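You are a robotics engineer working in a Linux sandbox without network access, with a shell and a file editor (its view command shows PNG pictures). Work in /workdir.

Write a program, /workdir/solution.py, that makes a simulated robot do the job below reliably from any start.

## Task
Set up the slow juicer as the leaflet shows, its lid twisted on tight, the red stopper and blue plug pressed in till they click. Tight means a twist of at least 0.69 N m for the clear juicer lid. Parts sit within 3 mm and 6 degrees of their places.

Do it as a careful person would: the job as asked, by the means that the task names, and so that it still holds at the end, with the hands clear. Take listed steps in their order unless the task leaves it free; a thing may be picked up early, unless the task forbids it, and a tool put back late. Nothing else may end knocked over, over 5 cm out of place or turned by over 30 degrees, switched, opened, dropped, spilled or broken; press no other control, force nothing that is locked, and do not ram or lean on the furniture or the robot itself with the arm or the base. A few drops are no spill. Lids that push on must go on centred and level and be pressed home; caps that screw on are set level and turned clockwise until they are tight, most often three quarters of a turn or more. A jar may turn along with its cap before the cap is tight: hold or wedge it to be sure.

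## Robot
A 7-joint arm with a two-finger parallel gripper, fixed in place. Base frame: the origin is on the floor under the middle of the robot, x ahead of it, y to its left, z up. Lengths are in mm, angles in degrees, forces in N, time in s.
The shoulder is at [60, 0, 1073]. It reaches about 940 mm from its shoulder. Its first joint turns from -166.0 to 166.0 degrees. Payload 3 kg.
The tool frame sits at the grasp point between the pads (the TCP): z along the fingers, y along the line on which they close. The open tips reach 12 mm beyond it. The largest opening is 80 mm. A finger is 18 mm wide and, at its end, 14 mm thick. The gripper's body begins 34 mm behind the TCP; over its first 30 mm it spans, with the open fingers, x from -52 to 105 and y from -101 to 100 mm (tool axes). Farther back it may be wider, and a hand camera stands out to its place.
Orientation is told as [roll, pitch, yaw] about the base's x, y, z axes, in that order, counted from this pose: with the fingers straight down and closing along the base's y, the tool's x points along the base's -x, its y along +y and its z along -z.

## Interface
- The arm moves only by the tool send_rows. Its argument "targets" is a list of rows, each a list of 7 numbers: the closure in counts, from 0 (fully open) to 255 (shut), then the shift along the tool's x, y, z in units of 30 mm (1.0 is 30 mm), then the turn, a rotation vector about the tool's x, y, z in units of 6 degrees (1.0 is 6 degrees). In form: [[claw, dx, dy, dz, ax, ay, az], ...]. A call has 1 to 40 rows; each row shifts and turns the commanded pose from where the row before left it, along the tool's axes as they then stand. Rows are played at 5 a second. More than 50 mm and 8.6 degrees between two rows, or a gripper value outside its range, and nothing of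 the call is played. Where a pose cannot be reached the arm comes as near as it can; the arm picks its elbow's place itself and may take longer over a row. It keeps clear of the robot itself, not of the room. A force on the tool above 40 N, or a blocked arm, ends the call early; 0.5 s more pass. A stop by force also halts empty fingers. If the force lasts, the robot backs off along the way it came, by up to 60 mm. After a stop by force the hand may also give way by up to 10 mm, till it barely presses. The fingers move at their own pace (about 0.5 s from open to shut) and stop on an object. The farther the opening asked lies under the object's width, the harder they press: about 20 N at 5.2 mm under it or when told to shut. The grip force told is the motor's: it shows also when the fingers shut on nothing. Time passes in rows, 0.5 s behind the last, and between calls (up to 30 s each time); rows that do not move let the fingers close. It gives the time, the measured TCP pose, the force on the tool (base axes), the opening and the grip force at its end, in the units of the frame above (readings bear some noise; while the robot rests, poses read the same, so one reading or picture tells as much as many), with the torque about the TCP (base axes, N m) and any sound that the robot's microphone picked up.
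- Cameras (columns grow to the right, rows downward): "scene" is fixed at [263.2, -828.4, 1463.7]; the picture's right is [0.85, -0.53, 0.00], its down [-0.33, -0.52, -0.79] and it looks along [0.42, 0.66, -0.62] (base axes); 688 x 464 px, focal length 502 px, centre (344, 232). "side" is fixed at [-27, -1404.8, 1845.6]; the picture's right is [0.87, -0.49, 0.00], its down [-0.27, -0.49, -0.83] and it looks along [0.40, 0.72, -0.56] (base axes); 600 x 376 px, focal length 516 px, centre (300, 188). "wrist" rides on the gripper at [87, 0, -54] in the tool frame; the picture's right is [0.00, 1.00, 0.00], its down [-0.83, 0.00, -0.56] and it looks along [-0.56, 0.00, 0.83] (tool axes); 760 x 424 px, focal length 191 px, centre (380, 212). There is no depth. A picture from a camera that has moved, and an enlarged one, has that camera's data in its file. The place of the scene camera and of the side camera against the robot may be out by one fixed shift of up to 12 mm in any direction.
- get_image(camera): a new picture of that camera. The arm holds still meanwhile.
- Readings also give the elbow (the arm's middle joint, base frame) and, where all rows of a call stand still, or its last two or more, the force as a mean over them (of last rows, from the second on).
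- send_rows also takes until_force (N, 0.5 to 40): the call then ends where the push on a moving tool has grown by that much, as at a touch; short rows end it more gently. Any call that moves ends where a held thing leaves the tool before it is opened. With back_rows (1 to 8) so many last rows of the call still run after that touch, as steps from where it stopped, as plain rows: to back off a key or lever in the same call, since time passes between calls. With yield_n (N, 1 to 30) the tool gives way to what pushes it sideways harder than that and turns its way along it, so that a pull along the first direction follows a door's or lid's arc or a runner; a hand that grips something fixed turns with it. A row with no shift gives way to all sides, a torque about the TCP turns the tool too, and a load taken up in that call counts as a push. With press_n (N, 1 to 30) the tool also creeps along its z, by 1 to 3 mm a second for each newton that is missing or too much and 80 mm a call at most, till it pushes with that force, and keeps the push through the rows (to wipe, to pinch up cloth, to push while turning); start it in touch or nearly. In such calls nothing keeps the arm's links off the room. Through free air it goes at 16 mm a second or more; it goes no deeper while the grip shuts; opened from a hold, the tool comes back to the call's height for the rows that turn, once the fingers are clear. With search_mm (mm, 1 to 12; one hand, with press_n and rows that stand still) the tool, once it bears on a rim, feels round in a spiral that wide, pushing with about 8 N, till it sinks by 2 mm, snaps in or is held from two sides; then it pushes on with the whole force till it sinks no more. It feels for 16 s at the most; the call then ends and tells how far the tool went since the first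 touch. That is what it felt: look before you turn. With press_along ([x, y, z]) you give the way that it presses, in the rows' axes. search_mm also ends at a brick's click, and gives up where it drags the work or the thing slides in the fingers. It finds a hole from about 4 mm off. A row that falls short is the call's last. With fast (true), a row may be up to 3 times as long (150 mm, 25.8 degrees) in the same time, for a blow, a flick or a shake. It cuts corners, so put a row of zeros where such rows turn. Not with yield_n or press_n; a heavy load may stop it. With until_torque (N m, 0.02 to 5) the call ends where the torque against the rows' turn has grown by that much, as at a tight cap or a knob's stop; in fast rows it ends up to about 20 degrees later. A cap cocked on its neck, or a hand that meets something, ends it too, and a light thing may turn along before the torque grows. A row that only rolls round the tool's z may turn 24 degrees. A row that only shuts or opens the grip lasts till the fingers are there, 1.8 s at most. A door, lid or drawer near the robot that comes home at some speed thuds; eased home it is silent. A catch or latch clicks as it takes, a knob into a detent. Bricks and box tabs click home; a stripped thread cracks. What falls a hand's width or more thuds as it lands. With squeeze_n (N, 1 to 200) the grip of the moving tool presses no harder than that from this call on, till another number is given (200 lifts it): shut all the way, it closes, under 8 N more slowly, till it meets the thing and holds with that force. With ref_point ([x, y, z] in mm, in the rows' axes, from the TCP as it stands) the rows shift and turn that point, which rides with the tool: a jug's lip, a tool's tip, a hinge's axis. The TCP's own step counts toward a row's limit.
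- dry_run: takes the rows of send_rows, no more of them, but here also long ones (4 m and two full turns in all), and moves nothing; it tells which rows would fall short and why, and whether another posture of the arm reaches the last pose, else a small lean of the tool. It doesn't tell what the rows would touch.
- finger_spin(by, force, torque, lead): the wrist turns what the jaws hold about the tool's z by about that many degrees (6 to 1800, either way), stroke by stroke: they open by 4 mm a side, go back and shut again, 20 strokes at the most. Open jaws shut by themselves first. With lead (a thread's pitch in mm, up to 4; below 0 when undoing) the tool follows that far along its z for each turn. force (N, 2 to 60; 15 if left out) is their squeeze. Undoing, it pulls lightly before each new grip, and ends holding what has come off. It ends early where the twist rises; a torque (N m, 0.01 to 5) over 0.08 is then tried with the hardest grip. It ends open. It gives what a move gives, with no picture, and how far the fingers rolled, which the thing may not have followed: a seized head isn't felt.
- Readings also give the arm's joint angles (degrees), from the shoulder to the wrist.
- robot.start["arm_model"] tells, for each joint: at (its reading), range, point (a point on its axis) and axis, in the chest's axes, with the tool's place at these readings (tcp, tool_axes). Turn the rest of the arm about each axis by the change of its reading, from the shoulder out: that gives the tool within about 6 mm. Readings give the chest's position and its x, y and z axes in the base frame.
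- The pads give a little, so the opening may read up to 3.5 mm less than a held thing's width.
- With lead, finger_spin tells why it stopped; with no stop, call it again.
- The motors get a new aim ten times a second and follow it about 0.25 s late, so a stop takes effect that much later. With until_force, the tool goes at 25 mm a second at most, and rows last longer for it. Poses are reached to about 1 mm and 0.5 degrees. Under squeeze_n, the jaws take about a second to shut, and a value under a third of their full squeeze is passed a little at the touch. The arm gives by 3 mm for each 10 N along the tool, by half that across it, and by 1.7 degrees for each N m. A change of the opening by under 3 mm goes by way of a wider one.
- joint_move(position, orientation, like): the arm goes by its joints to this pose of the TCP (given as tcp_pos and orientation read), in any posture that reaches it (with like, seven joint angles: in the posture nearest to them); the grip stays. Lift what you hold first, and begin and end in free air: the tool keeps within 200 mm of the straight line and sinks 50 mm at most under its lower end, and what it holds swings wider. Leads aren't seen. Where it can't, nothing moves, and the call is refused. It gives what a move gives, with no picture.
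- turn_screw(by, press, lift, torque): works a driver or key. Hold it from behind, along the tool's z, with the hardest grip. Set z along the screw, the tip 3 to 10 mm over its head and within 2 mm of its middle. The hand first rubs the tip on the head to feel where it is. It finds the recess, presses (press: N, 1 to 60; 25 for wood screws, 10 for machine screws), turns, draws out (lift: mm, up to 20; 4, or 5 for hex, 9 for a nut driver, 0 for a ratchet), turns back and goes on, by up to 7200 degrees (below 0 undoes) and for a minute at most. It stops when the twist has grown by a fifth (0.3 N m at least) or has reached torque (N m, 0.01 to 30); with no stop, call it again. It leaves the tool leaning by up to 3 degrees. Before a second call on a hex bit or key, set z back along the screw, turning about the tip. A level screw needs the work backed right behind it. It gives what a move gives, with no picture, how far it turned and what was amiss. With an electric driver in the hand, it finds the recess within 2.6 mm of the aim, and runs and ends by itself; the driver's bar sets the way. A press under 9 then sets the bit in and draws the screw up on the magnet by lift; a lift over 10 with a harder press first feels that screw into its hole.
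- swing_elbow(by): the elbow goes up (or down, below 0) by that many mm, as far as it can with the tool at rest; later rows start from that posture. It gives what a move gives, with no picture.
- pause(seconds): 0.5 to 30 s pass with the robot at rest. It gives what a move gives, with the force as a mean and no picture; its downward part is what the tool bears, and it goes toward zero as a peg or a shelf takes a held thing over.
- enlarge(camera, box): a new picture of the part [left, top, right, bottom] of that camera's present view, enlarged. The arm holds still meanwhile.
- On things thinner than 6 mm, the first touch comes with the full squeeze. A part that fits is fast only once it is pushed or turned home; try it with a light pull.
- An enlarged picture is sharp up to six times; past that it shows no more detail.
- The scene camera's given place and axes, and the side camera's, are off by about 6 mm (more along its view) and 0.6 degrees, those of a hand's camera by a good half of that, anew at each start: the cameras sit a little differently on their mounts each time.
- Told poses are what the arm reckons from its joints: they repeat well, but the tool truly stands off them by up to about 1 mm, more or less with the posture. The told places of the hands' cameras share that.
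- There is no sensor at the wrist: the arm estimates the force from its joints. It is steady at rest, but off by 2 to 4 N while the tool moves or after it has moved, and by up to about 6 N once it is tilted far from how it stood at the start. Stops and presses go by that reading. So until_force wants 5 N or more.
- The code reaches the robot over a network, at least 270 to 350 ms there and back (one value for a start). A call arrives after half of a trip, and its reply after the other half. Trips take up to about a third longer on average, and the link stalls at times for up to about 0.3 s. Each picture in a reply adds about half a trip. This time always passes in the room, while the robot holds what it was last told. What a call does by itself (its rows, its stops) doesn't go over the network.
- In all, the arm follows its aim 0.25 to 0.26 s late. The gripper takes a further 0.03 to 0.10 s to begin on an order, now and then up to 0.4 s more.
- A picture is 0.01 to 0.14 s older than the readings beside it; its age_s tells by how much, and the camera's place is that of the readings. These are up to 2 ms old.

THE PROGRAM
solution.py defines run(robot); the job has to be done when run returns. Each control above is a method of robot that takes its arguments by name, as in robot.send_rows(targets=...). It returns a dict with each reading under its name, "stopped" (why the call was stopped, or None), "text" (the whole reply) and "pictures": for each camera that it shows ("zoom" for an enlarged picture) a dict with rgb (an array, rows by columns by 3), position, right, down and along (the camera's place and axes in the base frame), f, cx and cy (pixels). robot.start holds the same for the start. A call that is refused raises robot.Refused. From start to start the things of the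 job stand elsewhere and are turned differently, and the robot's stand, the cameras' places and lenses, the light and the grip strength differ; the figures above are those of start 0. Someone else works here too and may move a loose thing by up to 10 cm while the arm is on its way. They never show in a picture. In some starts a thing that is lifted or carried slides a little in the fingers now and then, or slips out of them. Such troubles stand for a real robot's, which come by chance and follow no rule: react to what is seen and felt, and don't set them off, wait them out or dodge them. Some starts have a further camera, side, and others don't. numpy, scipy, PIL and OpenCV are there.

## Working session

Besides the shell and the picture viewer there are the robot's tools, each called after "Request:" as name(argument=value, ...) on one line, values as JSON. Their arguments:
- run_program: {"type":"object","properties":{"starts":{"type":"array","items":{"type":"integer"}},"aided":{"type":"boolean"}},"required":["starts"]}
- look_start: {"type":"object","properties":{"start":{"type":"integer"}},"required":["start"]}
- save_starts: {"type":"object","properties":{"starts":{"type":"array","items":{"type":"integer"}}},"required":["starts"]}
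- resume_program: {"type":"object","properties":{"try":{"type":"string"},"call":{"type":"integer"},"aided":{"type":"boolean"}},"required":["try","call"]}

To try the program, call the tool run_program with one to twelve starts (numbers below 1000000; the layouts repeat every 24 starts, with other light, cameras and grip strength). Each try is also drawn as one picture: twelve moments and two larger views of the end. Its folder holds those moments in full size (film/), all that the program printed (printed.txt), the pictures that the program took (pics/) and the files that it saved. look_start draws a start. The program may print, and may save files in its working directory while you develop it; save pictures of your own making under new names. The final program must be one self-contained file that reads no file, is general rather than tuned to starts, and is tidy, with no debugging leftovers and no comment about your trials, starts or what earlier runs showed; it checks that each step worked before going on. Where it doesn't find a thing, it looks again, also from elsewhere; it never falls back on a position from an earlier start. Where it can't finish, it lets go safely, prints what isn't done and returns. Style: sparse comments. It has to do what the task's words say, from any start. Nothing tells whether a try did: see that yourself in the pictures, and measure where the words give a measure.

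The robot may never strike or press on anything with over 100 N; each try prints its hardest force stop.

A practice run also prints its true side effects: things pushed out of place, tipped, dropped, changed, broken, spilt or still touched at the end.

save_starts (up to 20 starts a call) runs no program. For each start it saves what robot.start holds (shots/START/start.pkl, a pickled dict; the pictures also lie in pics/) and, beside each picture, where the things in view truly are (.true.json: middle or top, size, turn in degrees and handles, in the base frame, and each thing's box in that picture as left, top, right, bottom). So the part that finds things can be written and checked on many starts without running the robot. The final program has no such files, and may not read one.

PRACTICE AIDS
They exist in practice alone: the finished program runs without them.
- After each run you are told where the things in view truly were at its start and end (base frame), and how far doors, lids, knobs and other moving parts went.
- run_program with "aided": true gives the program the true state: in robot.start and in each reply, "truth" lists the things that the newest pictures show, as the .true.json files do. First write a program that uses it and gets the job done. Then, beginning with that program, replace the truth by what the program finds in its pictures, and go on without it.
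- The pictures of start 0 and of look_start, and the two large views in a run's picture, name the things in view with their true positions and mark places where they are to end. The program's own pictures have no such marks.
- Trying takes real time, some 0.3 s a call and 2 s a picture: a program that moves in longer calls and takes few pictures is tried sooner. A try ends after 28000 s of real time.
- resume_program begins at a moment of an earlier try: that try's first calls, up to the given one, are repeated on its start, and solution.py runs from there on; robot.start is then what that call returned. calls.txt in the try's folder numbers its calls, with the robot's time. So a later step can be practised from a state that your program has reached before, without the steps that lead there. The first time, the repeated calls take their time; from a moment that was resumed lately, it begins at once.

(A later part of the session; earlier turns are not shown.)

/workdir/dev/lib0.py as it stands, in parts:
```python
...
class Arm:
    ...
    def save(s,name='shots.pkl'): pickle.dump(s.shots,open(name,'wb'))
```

```bash
cd /workdir/runs; for s in 3 7 12 16 20; do echo "== $s"; grep -E '^(DROP|FAILED|MOVE|TROUBLE|locate)' 052_start$s/log.txt | awk '/^DROP/{p=1} p' | sed -E 's/^MOVE (.*) (True|False) ([0-9.inf]+) ([0-9.None]+) .*/M \1 \2 \3 \4/; s/ t [0-9.]+$//; s/TROUBLE the .* is not in the fingers/T/' | tr '\n' ';' | sed 's/DROP/\nDROP/g' | cut -c1-520; echo; done
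```

```text
== 3

DROP juice beaker 11 27 [-107.4  -76.1  111.3] w 0.0;T;locate juice beaker [None, 0.37, 0.15] d=[-104.9  -95.1    0. ] tilt=0.3 yaw=0.0;M juice beaker True 1.75 0.0;M pulp beaker True 1.81 10.0;
DROP pulp beaker 7 13 [101.8   0.6 132.6] w 0.0;T;locate pulp beaker [None, 0.53, 0.23] d=[162.4 -61.7   0. ] tilt=0.1 yaw=0.0;M pulp beaker True 1.93 10.0;M sieve True 2.75 0.0;M drum True 3.28 20.0;
DROP drum 1 13 [-186.1   48.3  130.9] w 0.0;T;locate drum [None, 0.44, 0.24] d=[-249.2   67.2   -0.5] tilt=0.2 yaw=71.9;M drum True 2.96 20.0;M auger False 17.06 0.0;M stopper True 8.15 0.0;M plug True 2.16 10.0;M seal True 9.45 10.0;
DROP seal 15 23 [-29.8 -58.6 176.2] w 0.0;T;locate seal [None, 0.65, 0.0] d=[-47.6 -90.7  -0. ] tilt=0.0 yaw=0.0;M seal False 15.31 20.0;M seal True 4.0 0.0;M wiper True 1.87 0.0;M strainer True 1.87 0.0;
DROP strainer 3 25 [-184.8 -168.5   57.3] w 0.0;T;locate strainer [None, 0.77, 0.05] d=[-200.2 -189.2   -0.1] tilt=0.0 yaw=-0.0;M strainer True 1.84 0.0;M auger True 1.39 10.0;T;locate auger [None, 0.4, 0.01] d=[ 339.1 -182.1    0. ] tilt=0.3 yaw=-90.0;M auger True 1.39 10.0;M lid True 2.3 20.0;
DROP lid 3 11 [151.8  19.  216.3] w 0.0;T;locate lid [None, 0.41, 0.16] d=[206.8  23.9   0. ] tilt=0.0 yaw=90.0;M lid True 2.19 20.0;M hopper True 5.68 32.0;M pusher True 2.16 10.0;
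DROP pusher 10 25 [  43.1 -124.5  204.6] w 0.0;T;locate pusher [None, 0.15, 0.15, 0.35] d=[ -45.1 -122.5   19.3] tilt=78.7 yaw=39.8;locate pusher [None, None, 0.0, 0.46] d=[ -45.6 -123.5   19.4] tilt=81.6 yaw=40.0;M pusher False 26.68 125.0;M pusher True 8.38 60.0;M brush True 7.08 45.0;
DROP brush 5 11 [ 67.8 -53.5 201.4] w 0.0;T;locate brush [0.0, None, 0.0, 0.69] d=[  76.  -104.5    7.6] tilt=89.9 yaw=-29.4;M brush True 9.94 45.0;

== 7

DROP juice beaker 17 19 [-101.     0.5   27.7] w 56.6;TROUBLE dropped;M juice beaker True 1.63 0.0;M pulp beaker True 4.54 20.0;
DROP pulp beaker 29 31 [101.6   0.4  27.7] w 56.6;TROUBLE dropped;M pulp beaker True 1.63 10.0;M sieve True 2.91 10.0;
DROP sieve 1 24 [ 152.5 -218.2  131.7] w 0.0;T;locate sieve [None, 0.72, 0.0] d=[ 167.7 -231.3    2.3] tilt=0.2 yaw=-89.9;M sieve True 2.9 10.0;M drum True 0.87 0.0;
DROP drum 10 15 [-27.1  -1.9 156. ] w 0.0;T;locate drum [None, 0.12, 0.23, 0.15] d=[-1.2 -1.8 81.3] tilt=2.6 yaw=1.2;locate drum [None, None, 0.21, None] d=[ 0.3 -0.4 82. ] tilt=1.1 yaw=-0.7;locate drum [None, 0.18, 0.19, 0.17] d=[-0.9 -2.1 80.3] tilt=3.0 yaw=2.1;locate drum [None, None, 0.2, None] d=[-0.5 -1.1 83.3] tilt=1.0 yaw=-0.7;locate drum [None, 0.08, 0.2, 0.1] d=[-0.3 -0.6 80.6] tilt=0.9 yaw=0.8;locate drum [None, None, 0.19, None] d=[-0.2 -0.6 83.2] tilt=1.6 yaw=-1.4;FAILED drum the drum was not found;

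== 12

DROP pulp beaker 3 12 [153.9 -52.1 115.1] w 0.0;T;locate pulp beaker [None, 0.69, 0.28] d=[183.  -80.4  -0. ] tilt=0.1 yaw=0.0;M pulp beaker True 1.66 10.0;M sieve True 3.21 0.0;M drum False 15.47 32.0;M drum True 0.87 0.0;
DROP drum 12 25 [-188.7 -133.7  110.8] w 0.0;T;locate drum [None, 0.1, 0.28, 0.21] d=[-3.2 -9.1 84.1] tilt=17.6 yaw=-4.4;locate drum [None, None, 0.26, None] d=[ 0.4 -8.4 96.6] tilt=8.7 yaw=4.5;locate drum [None, 0.19, 0.21, 0.2] d=[ 0.4 -2.3 79.4] tilt=16.0 yaw=-0.3;locate drum [None, None, 0.24, None] d=[ 0.3 -7.9 92.9] tilt=8.8 yaw=3.7;locate drum [None, 0.15, 0.2, 0.18] d=[ 1.1 -1.2 77.9] tilt=17.8 yaw=-1.6;locate drum [None, None, 0.21, None] d=[ 0.3 -0.8 80.5] tilt=0.6 yaw=-0.8;FAILED drum the drum was not fo

== 16

DROP juice beaker 5 21 [-62.2  67.7 131.7] w 0.0;T;locate juice beaker [None, 0.46, 0.28] d=[-50.5  90.    5.1] tilt=8.5 yaw=-0.0;M juice beaker True 2.93 0.0;M pulp beaker True 1.97 10.0;M sieve True 3.12 10.0;M drum True 4.8 32.0;M stopper True 3.84 10.0;M plug True 3.14 20.0;
DROP plug 2 32 [-145.7   31.9  143.8] w 0.0;T;locate plug [None, 0.63, 0.0] d=[-171.4   34.1    0. ] tilt=0.0 yaw=0.0;M plug True 3.18 20.0;M plug True 1.73 0.0;M seal True 4.75 0.0;M wiper True 1.82 0.0;M strainer True 2.16 0.0;TROUBLE the strainer is not where it was;locate strainer [None, 0.76] d=[-189.5 -110.1    0.1] tilt=0.1 yaw=-0.0;M strainer True 1.87 0.0;
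DROP strainer 4 19 [-122.4  -77.9  189.7] w 0.0;T;locate strainer [None, 0.72, 0.05] d=[-159.9  -96.9    0. ] tilt=0.1 yaw=0.0;M strainer True 1.88 0.0;M auger True 1.47 10.0;
DROP auger 10 12 [  0.1   0.3 176.8] w 0.0;T;locate auger [None, None, 0.4] d=[  0.1   1.7 112.2] tilt=22.5 yaw=-1.8;M auger True 1.56 10.0;M lid True 0.87 0.0;
DROP lid 7 12 [ 32.    4.1 215.5] w 0.0;T;locate lid [None, 0.13, 0.15, 0.12] d=[  0.9   2.2 128.7] tilt=0.3 yaw=-0.4;locate lid [None, None, 0.14, None] d=[ -0.4 -10.6 144.8] tilt=6.6 yaw=-0.6;locate lid [None, 0.17, 0.14, 0.41] d=[342.8 103.3  69.5] tilt=125.8 yaw=-20.0;M lid False 21.42 150.0;TROUBLE the fingers did not close well on the lid;M lid False 21.42 150.0;TROUBLE the fingers did not close well on the lid;M lid False 21.6 150.0;TROUBLE the fingers did not close well on the lid;locate lid [0.09, 0.18, 0.

== 20

DROP juice beaker 5 12 [-96.7 -33.1 129. ] w 0.0;T;locate juice beaker [None, 0.49, 0.19] d=[ -85.4 -109.4    0. ] tilt=0.4 yaw=0.0;M juice beaker True 2.07 10.0;M pulp beaker True 1.64 10.0;M sieve True 3.36 0.0;M drum True 1.93 10.0;
DROP drum 8 17 [-134.1   16.7  157.2] w 0.0;T;locate drum [None, 0.45, 0.25] d=[-196.1   33.1   -0.4] tilt=0.2 yaw=-52.8;M drum True 0.87 0.0;M stopper True 7.4 20.0;M plug True 2.86 0.0;
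DROP plug 4 11 [107.6 -81.5 162.9] w 0.0;T;locate plug [None, None, 0.0, None] d=[ 85.2  -2.8 115.1] tilt=0.8 yaw=-0.3;locate plug [None, None, 0.0, None] d=[ 85.   -1.7 114.1] tilt=1.8 yaw=-0.2;locate plug [None, None, 0.0, None] d=[ 84.9  -1.6 114.2] tilt=2.4 yaw=-0.2;FAILED plug the plug was not found;M seal True 4.64 0.0;M wiper True 1.98 0.0;
DROP wiper 4 16 [-180.3 -126.5  105.7] w 0.0;T;locate wiper [None, 0.12, 0.15, 0.55] d=[-278.7 -146.2   49.8] tilt=89.9 yaw=-97.1;M wiper True 9.23 32.0;M strainer True 2.14 0.0;M auger True 1.3 0.0;
DROP auger 2 11 [ 129.1 -115.5  178.1] w 0.0;T;locate auger [None, 0.4, 0.03] d=[ 144.7 -126.4    0. ] tilt=0.3 yaw=0.0;M auger True 1.25 0.0;M lid True 0.87 0.0;M hopper True 2.91 20.0;
DROP hopper 1 25 [378.8  41.6  53.5] w 0.0;T;locate hopper [None, 0.52, 0.0] d=[450.8  53.4 -12. ] tilt=0.2 yaw=-0.0;M hopper True 2.18 20.0;M pusher True 1.07 0.0;M brush True 7.53 45.0;TROUBLE the brush is not where it was;locate brush [0.17, None, 0.13] d=[  70.7 -157.8    0. ] tilt=0.2 yaw=-0.0;locate brush [0.44] d=[  71.2 -157.7    0. ] tilt=0.2 yaw=-0.0;M brush True 7.54 45.0;TROUBLE the brush is not where it was;locate brush [0.16, None, 0.1] d=[  69.3 -159.     0. ] tilt=0.3 yaw=-0.0;locate brush [0.42] d=
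```

```bash
cd /workdir/runs; python3 - <<'E'
from PIL import Image
import glob
fs=sorted(glob.glob('052_*/v*fail.jpg')); print(fs)
ims=[Image.open(f).resize((560,378)) for f in fs]
o=Image.new('RGB',(560*3,378*2))
for k,im in enumerate(ims[:6]): o.paste(im,((k%3)*560,(k//3)*378))
o.save('/workdir/pics/a.png')
E
```

```text
['052_start12/v023_fail.jpg', '052_start16/v079_fail.jpg', '052_start20/v032_fail.jpg', '052_start20/v077_fail.jpg', '052_start7/v025_fail.jpg']
```

View /workdir/pics/a.png

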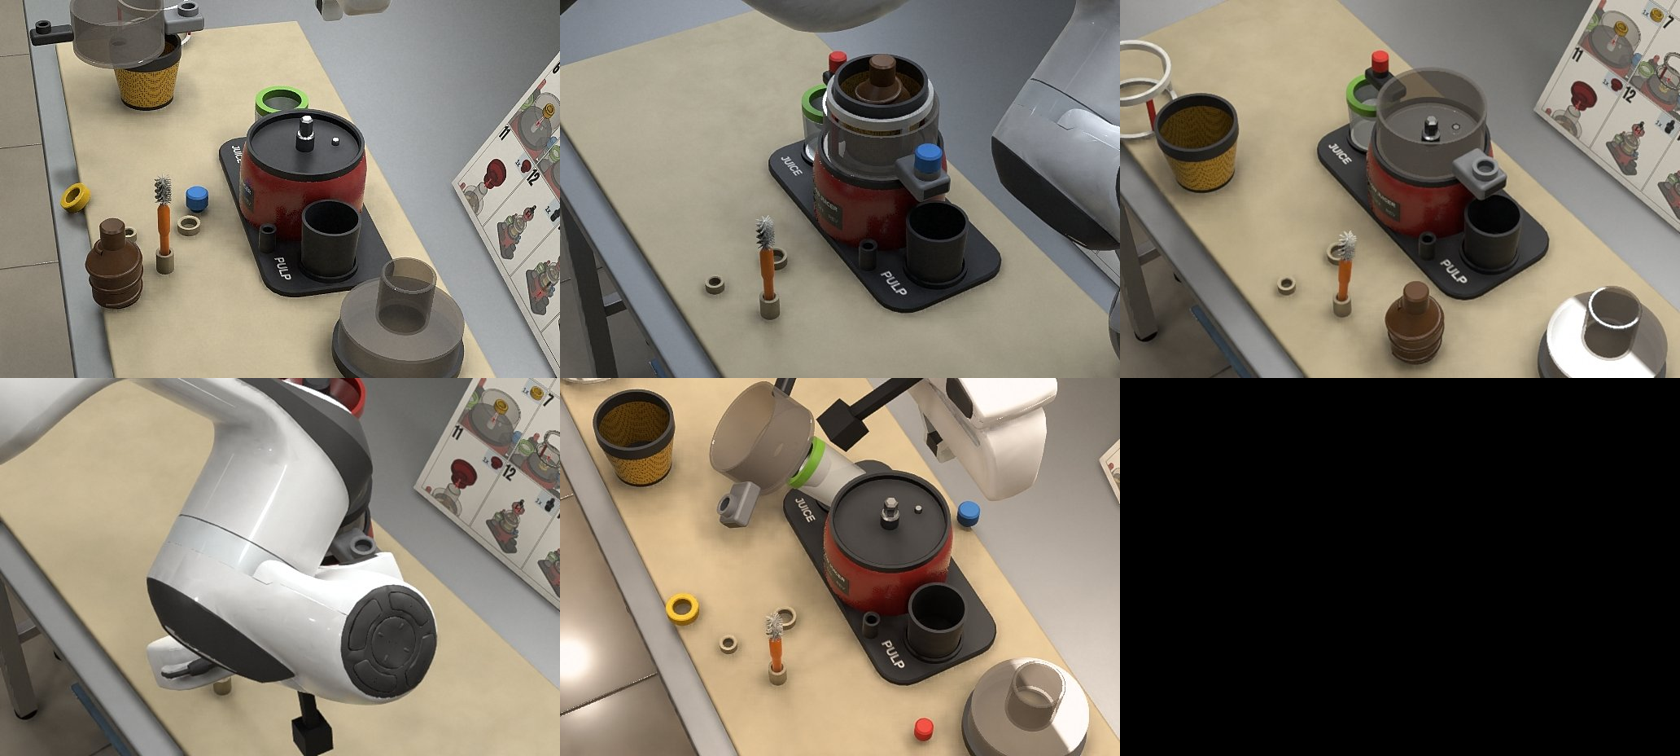

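```bash
cd /workdir/runs; grep -v '^    \. \|travel err\|check ' 052_start20/log.txt | tail -32 | cut -c1-170; echo; grep -A14 "MOVE lid False" 052_start16/log.txt | grep -v "travel err" | head -34 | cut -c1-190; echo; grep -E "wiper|wiggle|strainer" 052_start3/log.txt | grep -v "view\|check" | cut -c1-150
```

```text
locate brush [0.16, None, 0.1] d=[  69.3 -159.     0. ] tilt=0.3 yaw=-0.0
locate brush [0.42] d=[  71.2 -157.5    0. ] tilt=0.3 yaw=-0.0
MOVE brush True 7.54 45.0 30 t 928.0
  confirm brush [0.5] [0.8] d=[ 0.4  0.7 -0. ] tilt=0.1 yaw=0.0
  view v072_brush # 125
TROUBLE the brush is not where it was t 936.9
locate brush [0.18, None, 0.12] d=[  71.1 -157.8   -0. ] tilt=0.3 yaw=-0.0
locate brush [0.41] d=[  71.2 -157.7    0. ] tilt=0.2 yaw=-0.0
MOVE brush True 7.54 45.0 30 t 958.3
  confirm brush [0.6] [0.8] d=[-7.8  1.9 -0. ] tilt=0.1 yaw=-0.0
  view v073_brush # 131
TROUBLE the brush is not where it was t 967.8
locate brush [0.16, None, 0.11] d=[  69.5 -159.4    0. ] tilt=0.2 yaw=-0.0
locate brush [0.43] d=[  71.3 -157.7    0. ] tilt=0.3 yaw=-0.0
MOVE brush True 7.54 45.0 30 t 988.7
  confirm brush [0.5] [0.8] d=[-0.6  0.4 -0. ] tilt=0.2 yaw=0.0
  view v074_brush # 137
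TROUBLE the brush is not where it was t 997.4
locate brush [0.17, None, 0.12] d=[  69.4 -158.8    0. ] tilt=0.5 yaw=-0.0
locate brush [0.41] d=[  71.1 -157.9    0. ] tilt=0.2 yaw=-0.0
MOVE brush True 7.54 45.0 30 t 1018.6
  confirm brush [0.6] [0.8] d=[-0.8  1.1  0. ] tilt=0.1 yaw=0.0
  view v075_brush # 143
TROUBLE the brush is not where it was t 1027.4
locate brush [0.17, None, 0.12] d=[  69.3 -159.1    0. ] tilt=0.3 yaw=-0.0
locate brush [0.42] d=[  71.4 -158.     0. ] tilt=0.2 yaw=-0.0
MOVE brush True 7.54 45.0 30 t 1047.8
  confirm brush [0.5] [0.8] d=[-0.9  0.6  0. ] tilt=0.1 yaw=0.0
  view v076_brush # 149
TROUBLE the brush is not where it was t 1056.5
FAILED brush gave up
  view v077_fail # None

MOVE lid False 21.42 150.0 21.8 t 814.7
    . 841.4 p [673.3, 305.7, 915.0] F [0.5, 0.3, -0.8] T [-0.08, 0.13, -0.05] w 22.0 0.1 | 
  confirm lid [1.] [1.] d=[-2.1  0.1 -2. ] tilt=1.1 yaw=0.0
  view v066_lid # 107
    . 844.5 p [672.5, 307.0, 876.2] F [0.8, 0.7, -0.9] T [-0.15, 0.13, -0.03] w 22.0 0.1 | 
  confirm lid [1.  1.1] [1. 1.] d=[ 0.9 -0.   0.9] tilt=0.4 yaw=0.0
  view v067_lid # 108
    . 846.5 p [670.4, 310.3, 866.9] F [1.2, -0.3, -2.4] T [-0.05, 0.24, 0.16] w 22.0 0.1 | 
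    . 848.9 p [665.1, 323.5, 834.6] F [0.9, -0.8, -1.0] T [-0.04, 0.0, 0.0] w 22.0 0.0 | 
  grasp err d=[0.2 0.8 0. ] tilt=0.2 yaw=0.1
    . 850.3 p [665.3, 323.2, 835.0] F [1.2, -0.4, -1.2] T [0.19, -0.05, -0.06] w 7.8 34.1 | mean force: [0.91, -0.36, -1.28]
    . 851.5 p [664.2, 322.8, 834.8] F [0.1, 0.7, -1.5] T [-0.11, 0.15, -0.04] w 21.7 0.1 | mean force: [0.33, 0.49, -1.3]
TROUBLE the fingers did not close well on the lid t 851.5
    . 853.8 p [670.6, 309.9, 867.3] F [-0.6, -0.7, -1.7] T [0.02, 0.04, -0.13] w 21.7 0.0 | 
--
MOVE lid False 21.42 150.0 21.8 t 859.0
    . 885.2 p [673.0, 305.4, 916.7] F [0.2, 0.9, -0.6] T [-0.09, 0.01, 0.09] w 21.7 0.0 | 
  confirm lid [1.] [1.] d=[ 0.   0.1 -0.2] tilt=2.2 yaw=0.0
  view v068_lid # 110
    . 888.6 p [673.9, 305.3, 875.6] F [0.3, -0.9, -1.0] T [-0.01, -0.08, 0.22] w 21.7 0.0 | 
  confirm lid [0.9 0.9] [1.  0.9] d=[0.4 0.3 0.9] tilt=1.4 yaw=0.0
  view v069_lid # 111
    . 890.5 p [672.7, 309.6, 867.8] F [-0.1, -1.4, -2.3] T [0.08, 0.19, -0.07] w 21.7 0.0 | 
    . 892.9 p [663.8, 321.8, 833.8] F [-0.2, 0.4, -0.5] T [-0.25, -0.14, 0.06] w 21.7 0.1 | 
  grasp err d=[0.1 0.7 1.1] tilt=0.1 yaw=0.1
    . 894.2 p [666.0, 321.9, 835.6] F [1.5, 1.0, 1.6] T [0.01, -0.23, -0.3] w 7.8 34.0 | mean force: [0.95, 0.96, 0.86]
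    . 895.9 p [664.1, 321.4, 834.4] F [-0.3, 0.6, -1.5] T [-0.15, 0.02, -0.08] w 21.7 0.0 | mean force: [1.03, 0.86, -0.55]
TROUBLE the fingers did not close well on the lid t 895.9
    . 898.2 p [671.6, 309.7, 866.4] F [-0.7, -0.4, -0.8] T [-0.07, -0.21, -0.07] w 21.7 0.1 | 
--
MOVE lid False 21.6 150.0 21.8 t 902.6
    . 929.6 p [751.3, 361.7, 934.5] F [0.1, 0.2, -1.1] T [-0.05, 0.01, -0.11] w 21.7 0.1 | 
  confirm lid [1.] [1.] d=[-1.5 -0.7 -0.6] tilt=2.1 yaw=0.0
  view v070_lid # 113

locate strainer [None, 0.71] d=[-216.7 -203.1   -0.1] tilt=0.0 yaw=-90.0
locate wiper [None, 0.62] d=[-440.3 -116.5   -2.9] tilt=10.0 yaw=-139.8
MOVE wiper True 1.87 0.0 23.3 t 743.2
  confirm wiper [1.] [1.] d=[-0.4 -0.3 -0.7] tilt=0.1 yaw=-0.4
  confirm wiper [1.  1.2] [1.  0.9] d=[ 0.3 -0.1 -0. ] tilt=0.0 yaw=-0.1
  seated wiper 0.99 [0.9] d=[-0.4 -0.8  0.2] tilt=0.0 yaw=3.4
MOVE strainer True 1.87 0.0 21.8 t 784.3
  confirm strainer [1.4] [1.] d=[-0.6  0.8  0. ] tilt=0.1 yaw=0.0
  confirm strainer [1.4 1.3] [1. 1.] d=[ 0.  -0.5 -0.1] tilt=0.1 yaw=-0.0
DROP strainer 3 25 [-184.8 -168.5   57.3] w 0.0 t 806.1
TROUBLE the strainer is not in the fingers t 806.1
locate strainer [None, 0.77, 0.05] d=[-200.2 -189.2   -0.1] tilt=0.0 yaw=-0.0
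MOVE strainer True 1.84 0.0 21.8 t 818.0
  confirm strainer [1.3] [1.] d=[1.1 0.5 0. ] tilt=0.1 yaw=-0.0
  confirm strainer [1.3 1.4] [1. 1.] d=[-0.3 -0.1 -0. ] tilt=0.1 yaw=-0.0
  seated strainer 1.22 [1.] d=[-0.8 -0.6 -0.6] tilt=0.2 yaw=0.0
  wiggle 36 -0.07
```

```bash
cd /workdir/runs; python3 - <<'E'
from PIL import Image
import glob
fs=sorted(glob.glob('052_start20/v*brush.jpg'))[:2]+sorted(glob.glob('052_start16/v*_lid.jpg'))[2:6]; print(fs)
ims=[Image.open(f) for f in fs]
o=Image.new('RGB',(760*2,424*3))
for k,im in enumerate(ims[:6]): o.paste(im,((k%2)*760,(k//2)*424))
o.save('/workdir/pics/a.png')
E
```

```text
['052_start20/v070_brush.jpg', '052_start20/v071_brush.jpg', '052_start16/v066_lid.jpg', '052_start16/v067_lid.jpg', '052_start16/v068_lid.jpg', '052_start16/v069_lid.jpg']
```

View /workdir/pics/a.png

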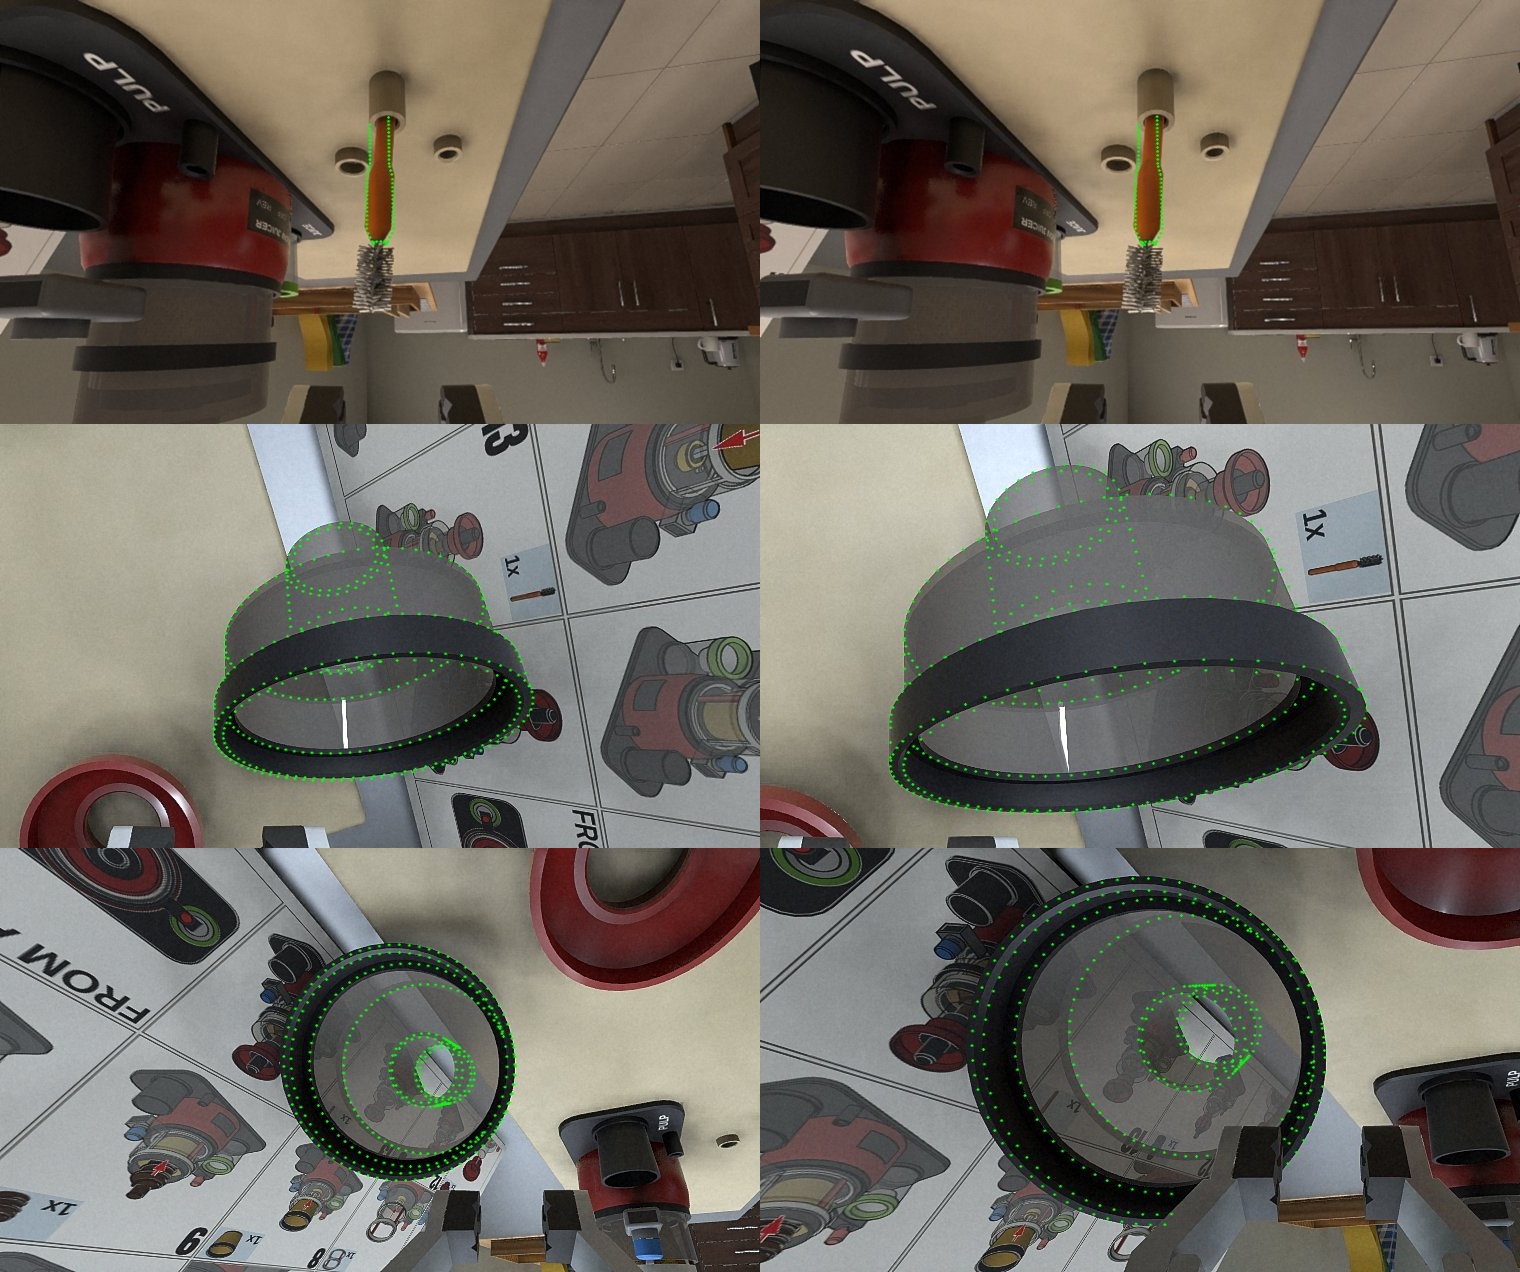

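```bash
cd /workdir/runs; grep -A42 "MOVE wiper" 052_start3/log.txt | grep -v "travel err\|check" | cut -c1-170; grep -n "seated drum\|wiggle\|twist" 052_start3/log.txt; python3 - <<'E'
from PIL import Image
import glob
fs=sorted(glob.glob('052_start3/v*wiper_hover.jpg'))+sorted(glob.glob('052_start3/v*wiper_seated.jpg'))+sorted(glob.glob('052_start3/v*strainer_seated.jpg'))+sorted(glob.glob('052_start3/v*auger_seated.jpg')); print(fs)
ims=[Image.open(f) for f in fs]
o=Image.new('RGB',(760*2,424*2))
for k,im in enumerate(ims[:4]): o.paste(im,((k%2)*760,(k//2)*424))
o.save('/workdir/pics/a.png')
E
```

```text
MOVE wiper True 1.87 0.0 23.3 t 743.2
    . 750.2 p [199.8, 709.6, 911.8] F [-0.7, 1.6, -0.1] T [0.03, -0.16, -0.09] w 23.0 0.1 | 
  confirm wiper [1.] [1.] d=[-0.4 -0.3 -0.7] tilt=0.1 yaw=-0.4
  view v047_wiper # 75
    . 753.8 p [200.2, 709.7, 871.1] F [1.1, -0.6, -0.1] T [0.27, -0.07, 0.1] w 23.0 0.0 | 
  confirm wiper [1.  1.2] [1.  0.9] d=[ 0.3 -0.1 -0. ] tilt=0.0 yaw=-0.1
  view v048_wiper # 76
    . 756.0 p [203.2, 707.6, 860.7] F [0.7, 2.6, -2.4] T [-0.13, -0.21, 0.01] w 23.0 0.1 | 
    . 758.4 p [205.4, 704.9, 825.9] F [0.6, -1.3, 0.7] T [0.12, 0.07, 0.04] w 23.0 0.1 | 
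  grasp err d=[-1.  -0.7  0. ] tilt=0.5 yaw=0.1
    . 759.7 p [205.6, 704.7, 825.5] F [0.4, 0.3, -0.7] T [-0.02, -0.01, 0.08] w 5.3 27.1 | mean force: [0.25, -0.21, -0.12]
    . 761.2 p [205.7, 704.7, 860.4] F [1.9, -0.6, -2.3] T [0.17, 0.15, -0.14] w 5.3 26.6 | 
    . 765.6 p [580.4, 480.3, 975.3] F [0.1, 1.5, -0.7] T [-0.06, 0.0, -0.07] w 5.3 27.5 | 
  in hand 0.59 0.59 [0.8] tool [-0.6  0.2 -0.8] d=[0.6 0.2 0.8] tilt=0.1 yaw=0.7 
  host 0.39 [0.5] d=[ 0.7  0.2 -0. ] tilt=0.0 yaw=0.0
  view v049_wiper_hover # 77
    . 768.0 p [579.6, 480.3, 975.7] F [-0.5, 0.7, -1.2] T [0.01, -0.08, -0.1] w 5.3 26.6 | mean force: [-0.38, 0.54, -1.46]
    . 769.4 p [580.3, 481.4, 966.0] F [0.4, -0.2, 0.2] T [-0.03, 0.11, -0.08] w 5.3 27.0 | 
    . 776.6 p [581.5, 481.9, 911.2] F [1.3, -1.8, -0.6] T [0.21, 0.14, 0.13] w 4.8 26.8 | stopped in row 30: the force on the tool changed by as much as was asked; the co
  down (0, 0) d=[-0.2 -1.3  0.7] tilt=0.2 yaw=0.1
    . 777.8 p [580.8, 481.4, 910.9] F [1.4, -1.2, -0.9] T [0.14, 0.14, 0.14] w 13.7 0.1 | mean force: [1.21, -1.14, -0.71]
    . 779.5 p [580.3, 481.0, 955.9] F [-0.2, -0.1, -2.5] T [0.04, -0.06, -0.1] w 13.7 0.0 | 
  seated wiper 0.99 [0.9] d=[-0.4 -0.8  0.2] tilt=0.0 yaw=3.4
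  view v050_wiper_seated # 78
    . 784.3 p [389.0, 598.2, 1091.7] F [1.2, 0.5, -1.8] T [-0.07, 0.08, -0.06] w 13.7 0.0 | 
MOVE strainer True 1.87 0.0 21.8 t 784.3
    . 790.5 p [334.2, 561.5, 924.1] F [0.8, -0.3, -3.0] T [0.11, 0.08, -0.06] w 21.6 0.1 | 
  confirm strainer [1.4] [1.] d=[-0.6  0.8  0. ] tilt=0.1 yaw=0.0
  view v051_strainer # 80
    . 793.7 p [334.8, 562.2, 884.0] F [1.1, 1.2, 0.1] T [-0.02, 0.02, -0.09] w 21.6 0.0 | 
  confirm strainer [1.4 1.3] [1. 1.] d=[ 0.  -0.5 -0.1] tilt=0.1 yaw=-0.0
  view v052_strainer # 81
    . 795.7 p [335.3, 562.1, 874.9] F [0.0, -0.2, -2.2] T [0.17, 0.01, -0.09] w 21.6 0.1 | 
    . 798.2 p [334.9, 561.2, 839.2] F [1.0, -0.7, -1.1] T [0.16, 0.11, 0.01] w 21.6 0.0 | 
  grasp err d=[0.3 0.5 0.2] tilt=0.1 yaw=0.1
    . 799.6 p [334.9, 561.3, 839.4] F [1.5, -0.2, -0.9] T [0.16, 0.15, 0.0] w 2.9 27.0 | mean force: [1.37, -0.27, -1.01]
    . 801.1 p [334.5, 560.7, 874.5] F [0.7, -1.3, -4.1] T [0.24, -0.09, -0.04] w 2.9 27.0 | 
    . 803.6 p [402.6, 538.4, 896.6] F [1.5, -1.2, -0.6] T [0.22, 0.15, -0.02] w 16.8 0.1 | 
278:  seated drum 0.97 [0.9] d=[ 0.5 -1.2 -0.2] tilt=0.1 yaw=-0.1
347:  seated drum 1.24 [1.] d=[ 0.2 -0.6 -0.5] tilt=0.1 yaw=0.2
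388:  seated drum 0.94 [0.8] d=[-0.3 -0.6 -0.1] tilt=0.2 yaw=1.3
620:  wiggle 36 -0.07
693:  twist 0 False 114.2 
699:  twist 1 True 24.5 
['052_start3/v049_wiper_hover.jpg', '052_start3/v050_wiper_seated.jpg', '052_start3/v056_strainer_seated.jpg', '052_start3/v062_auger_seated.jpg']
```

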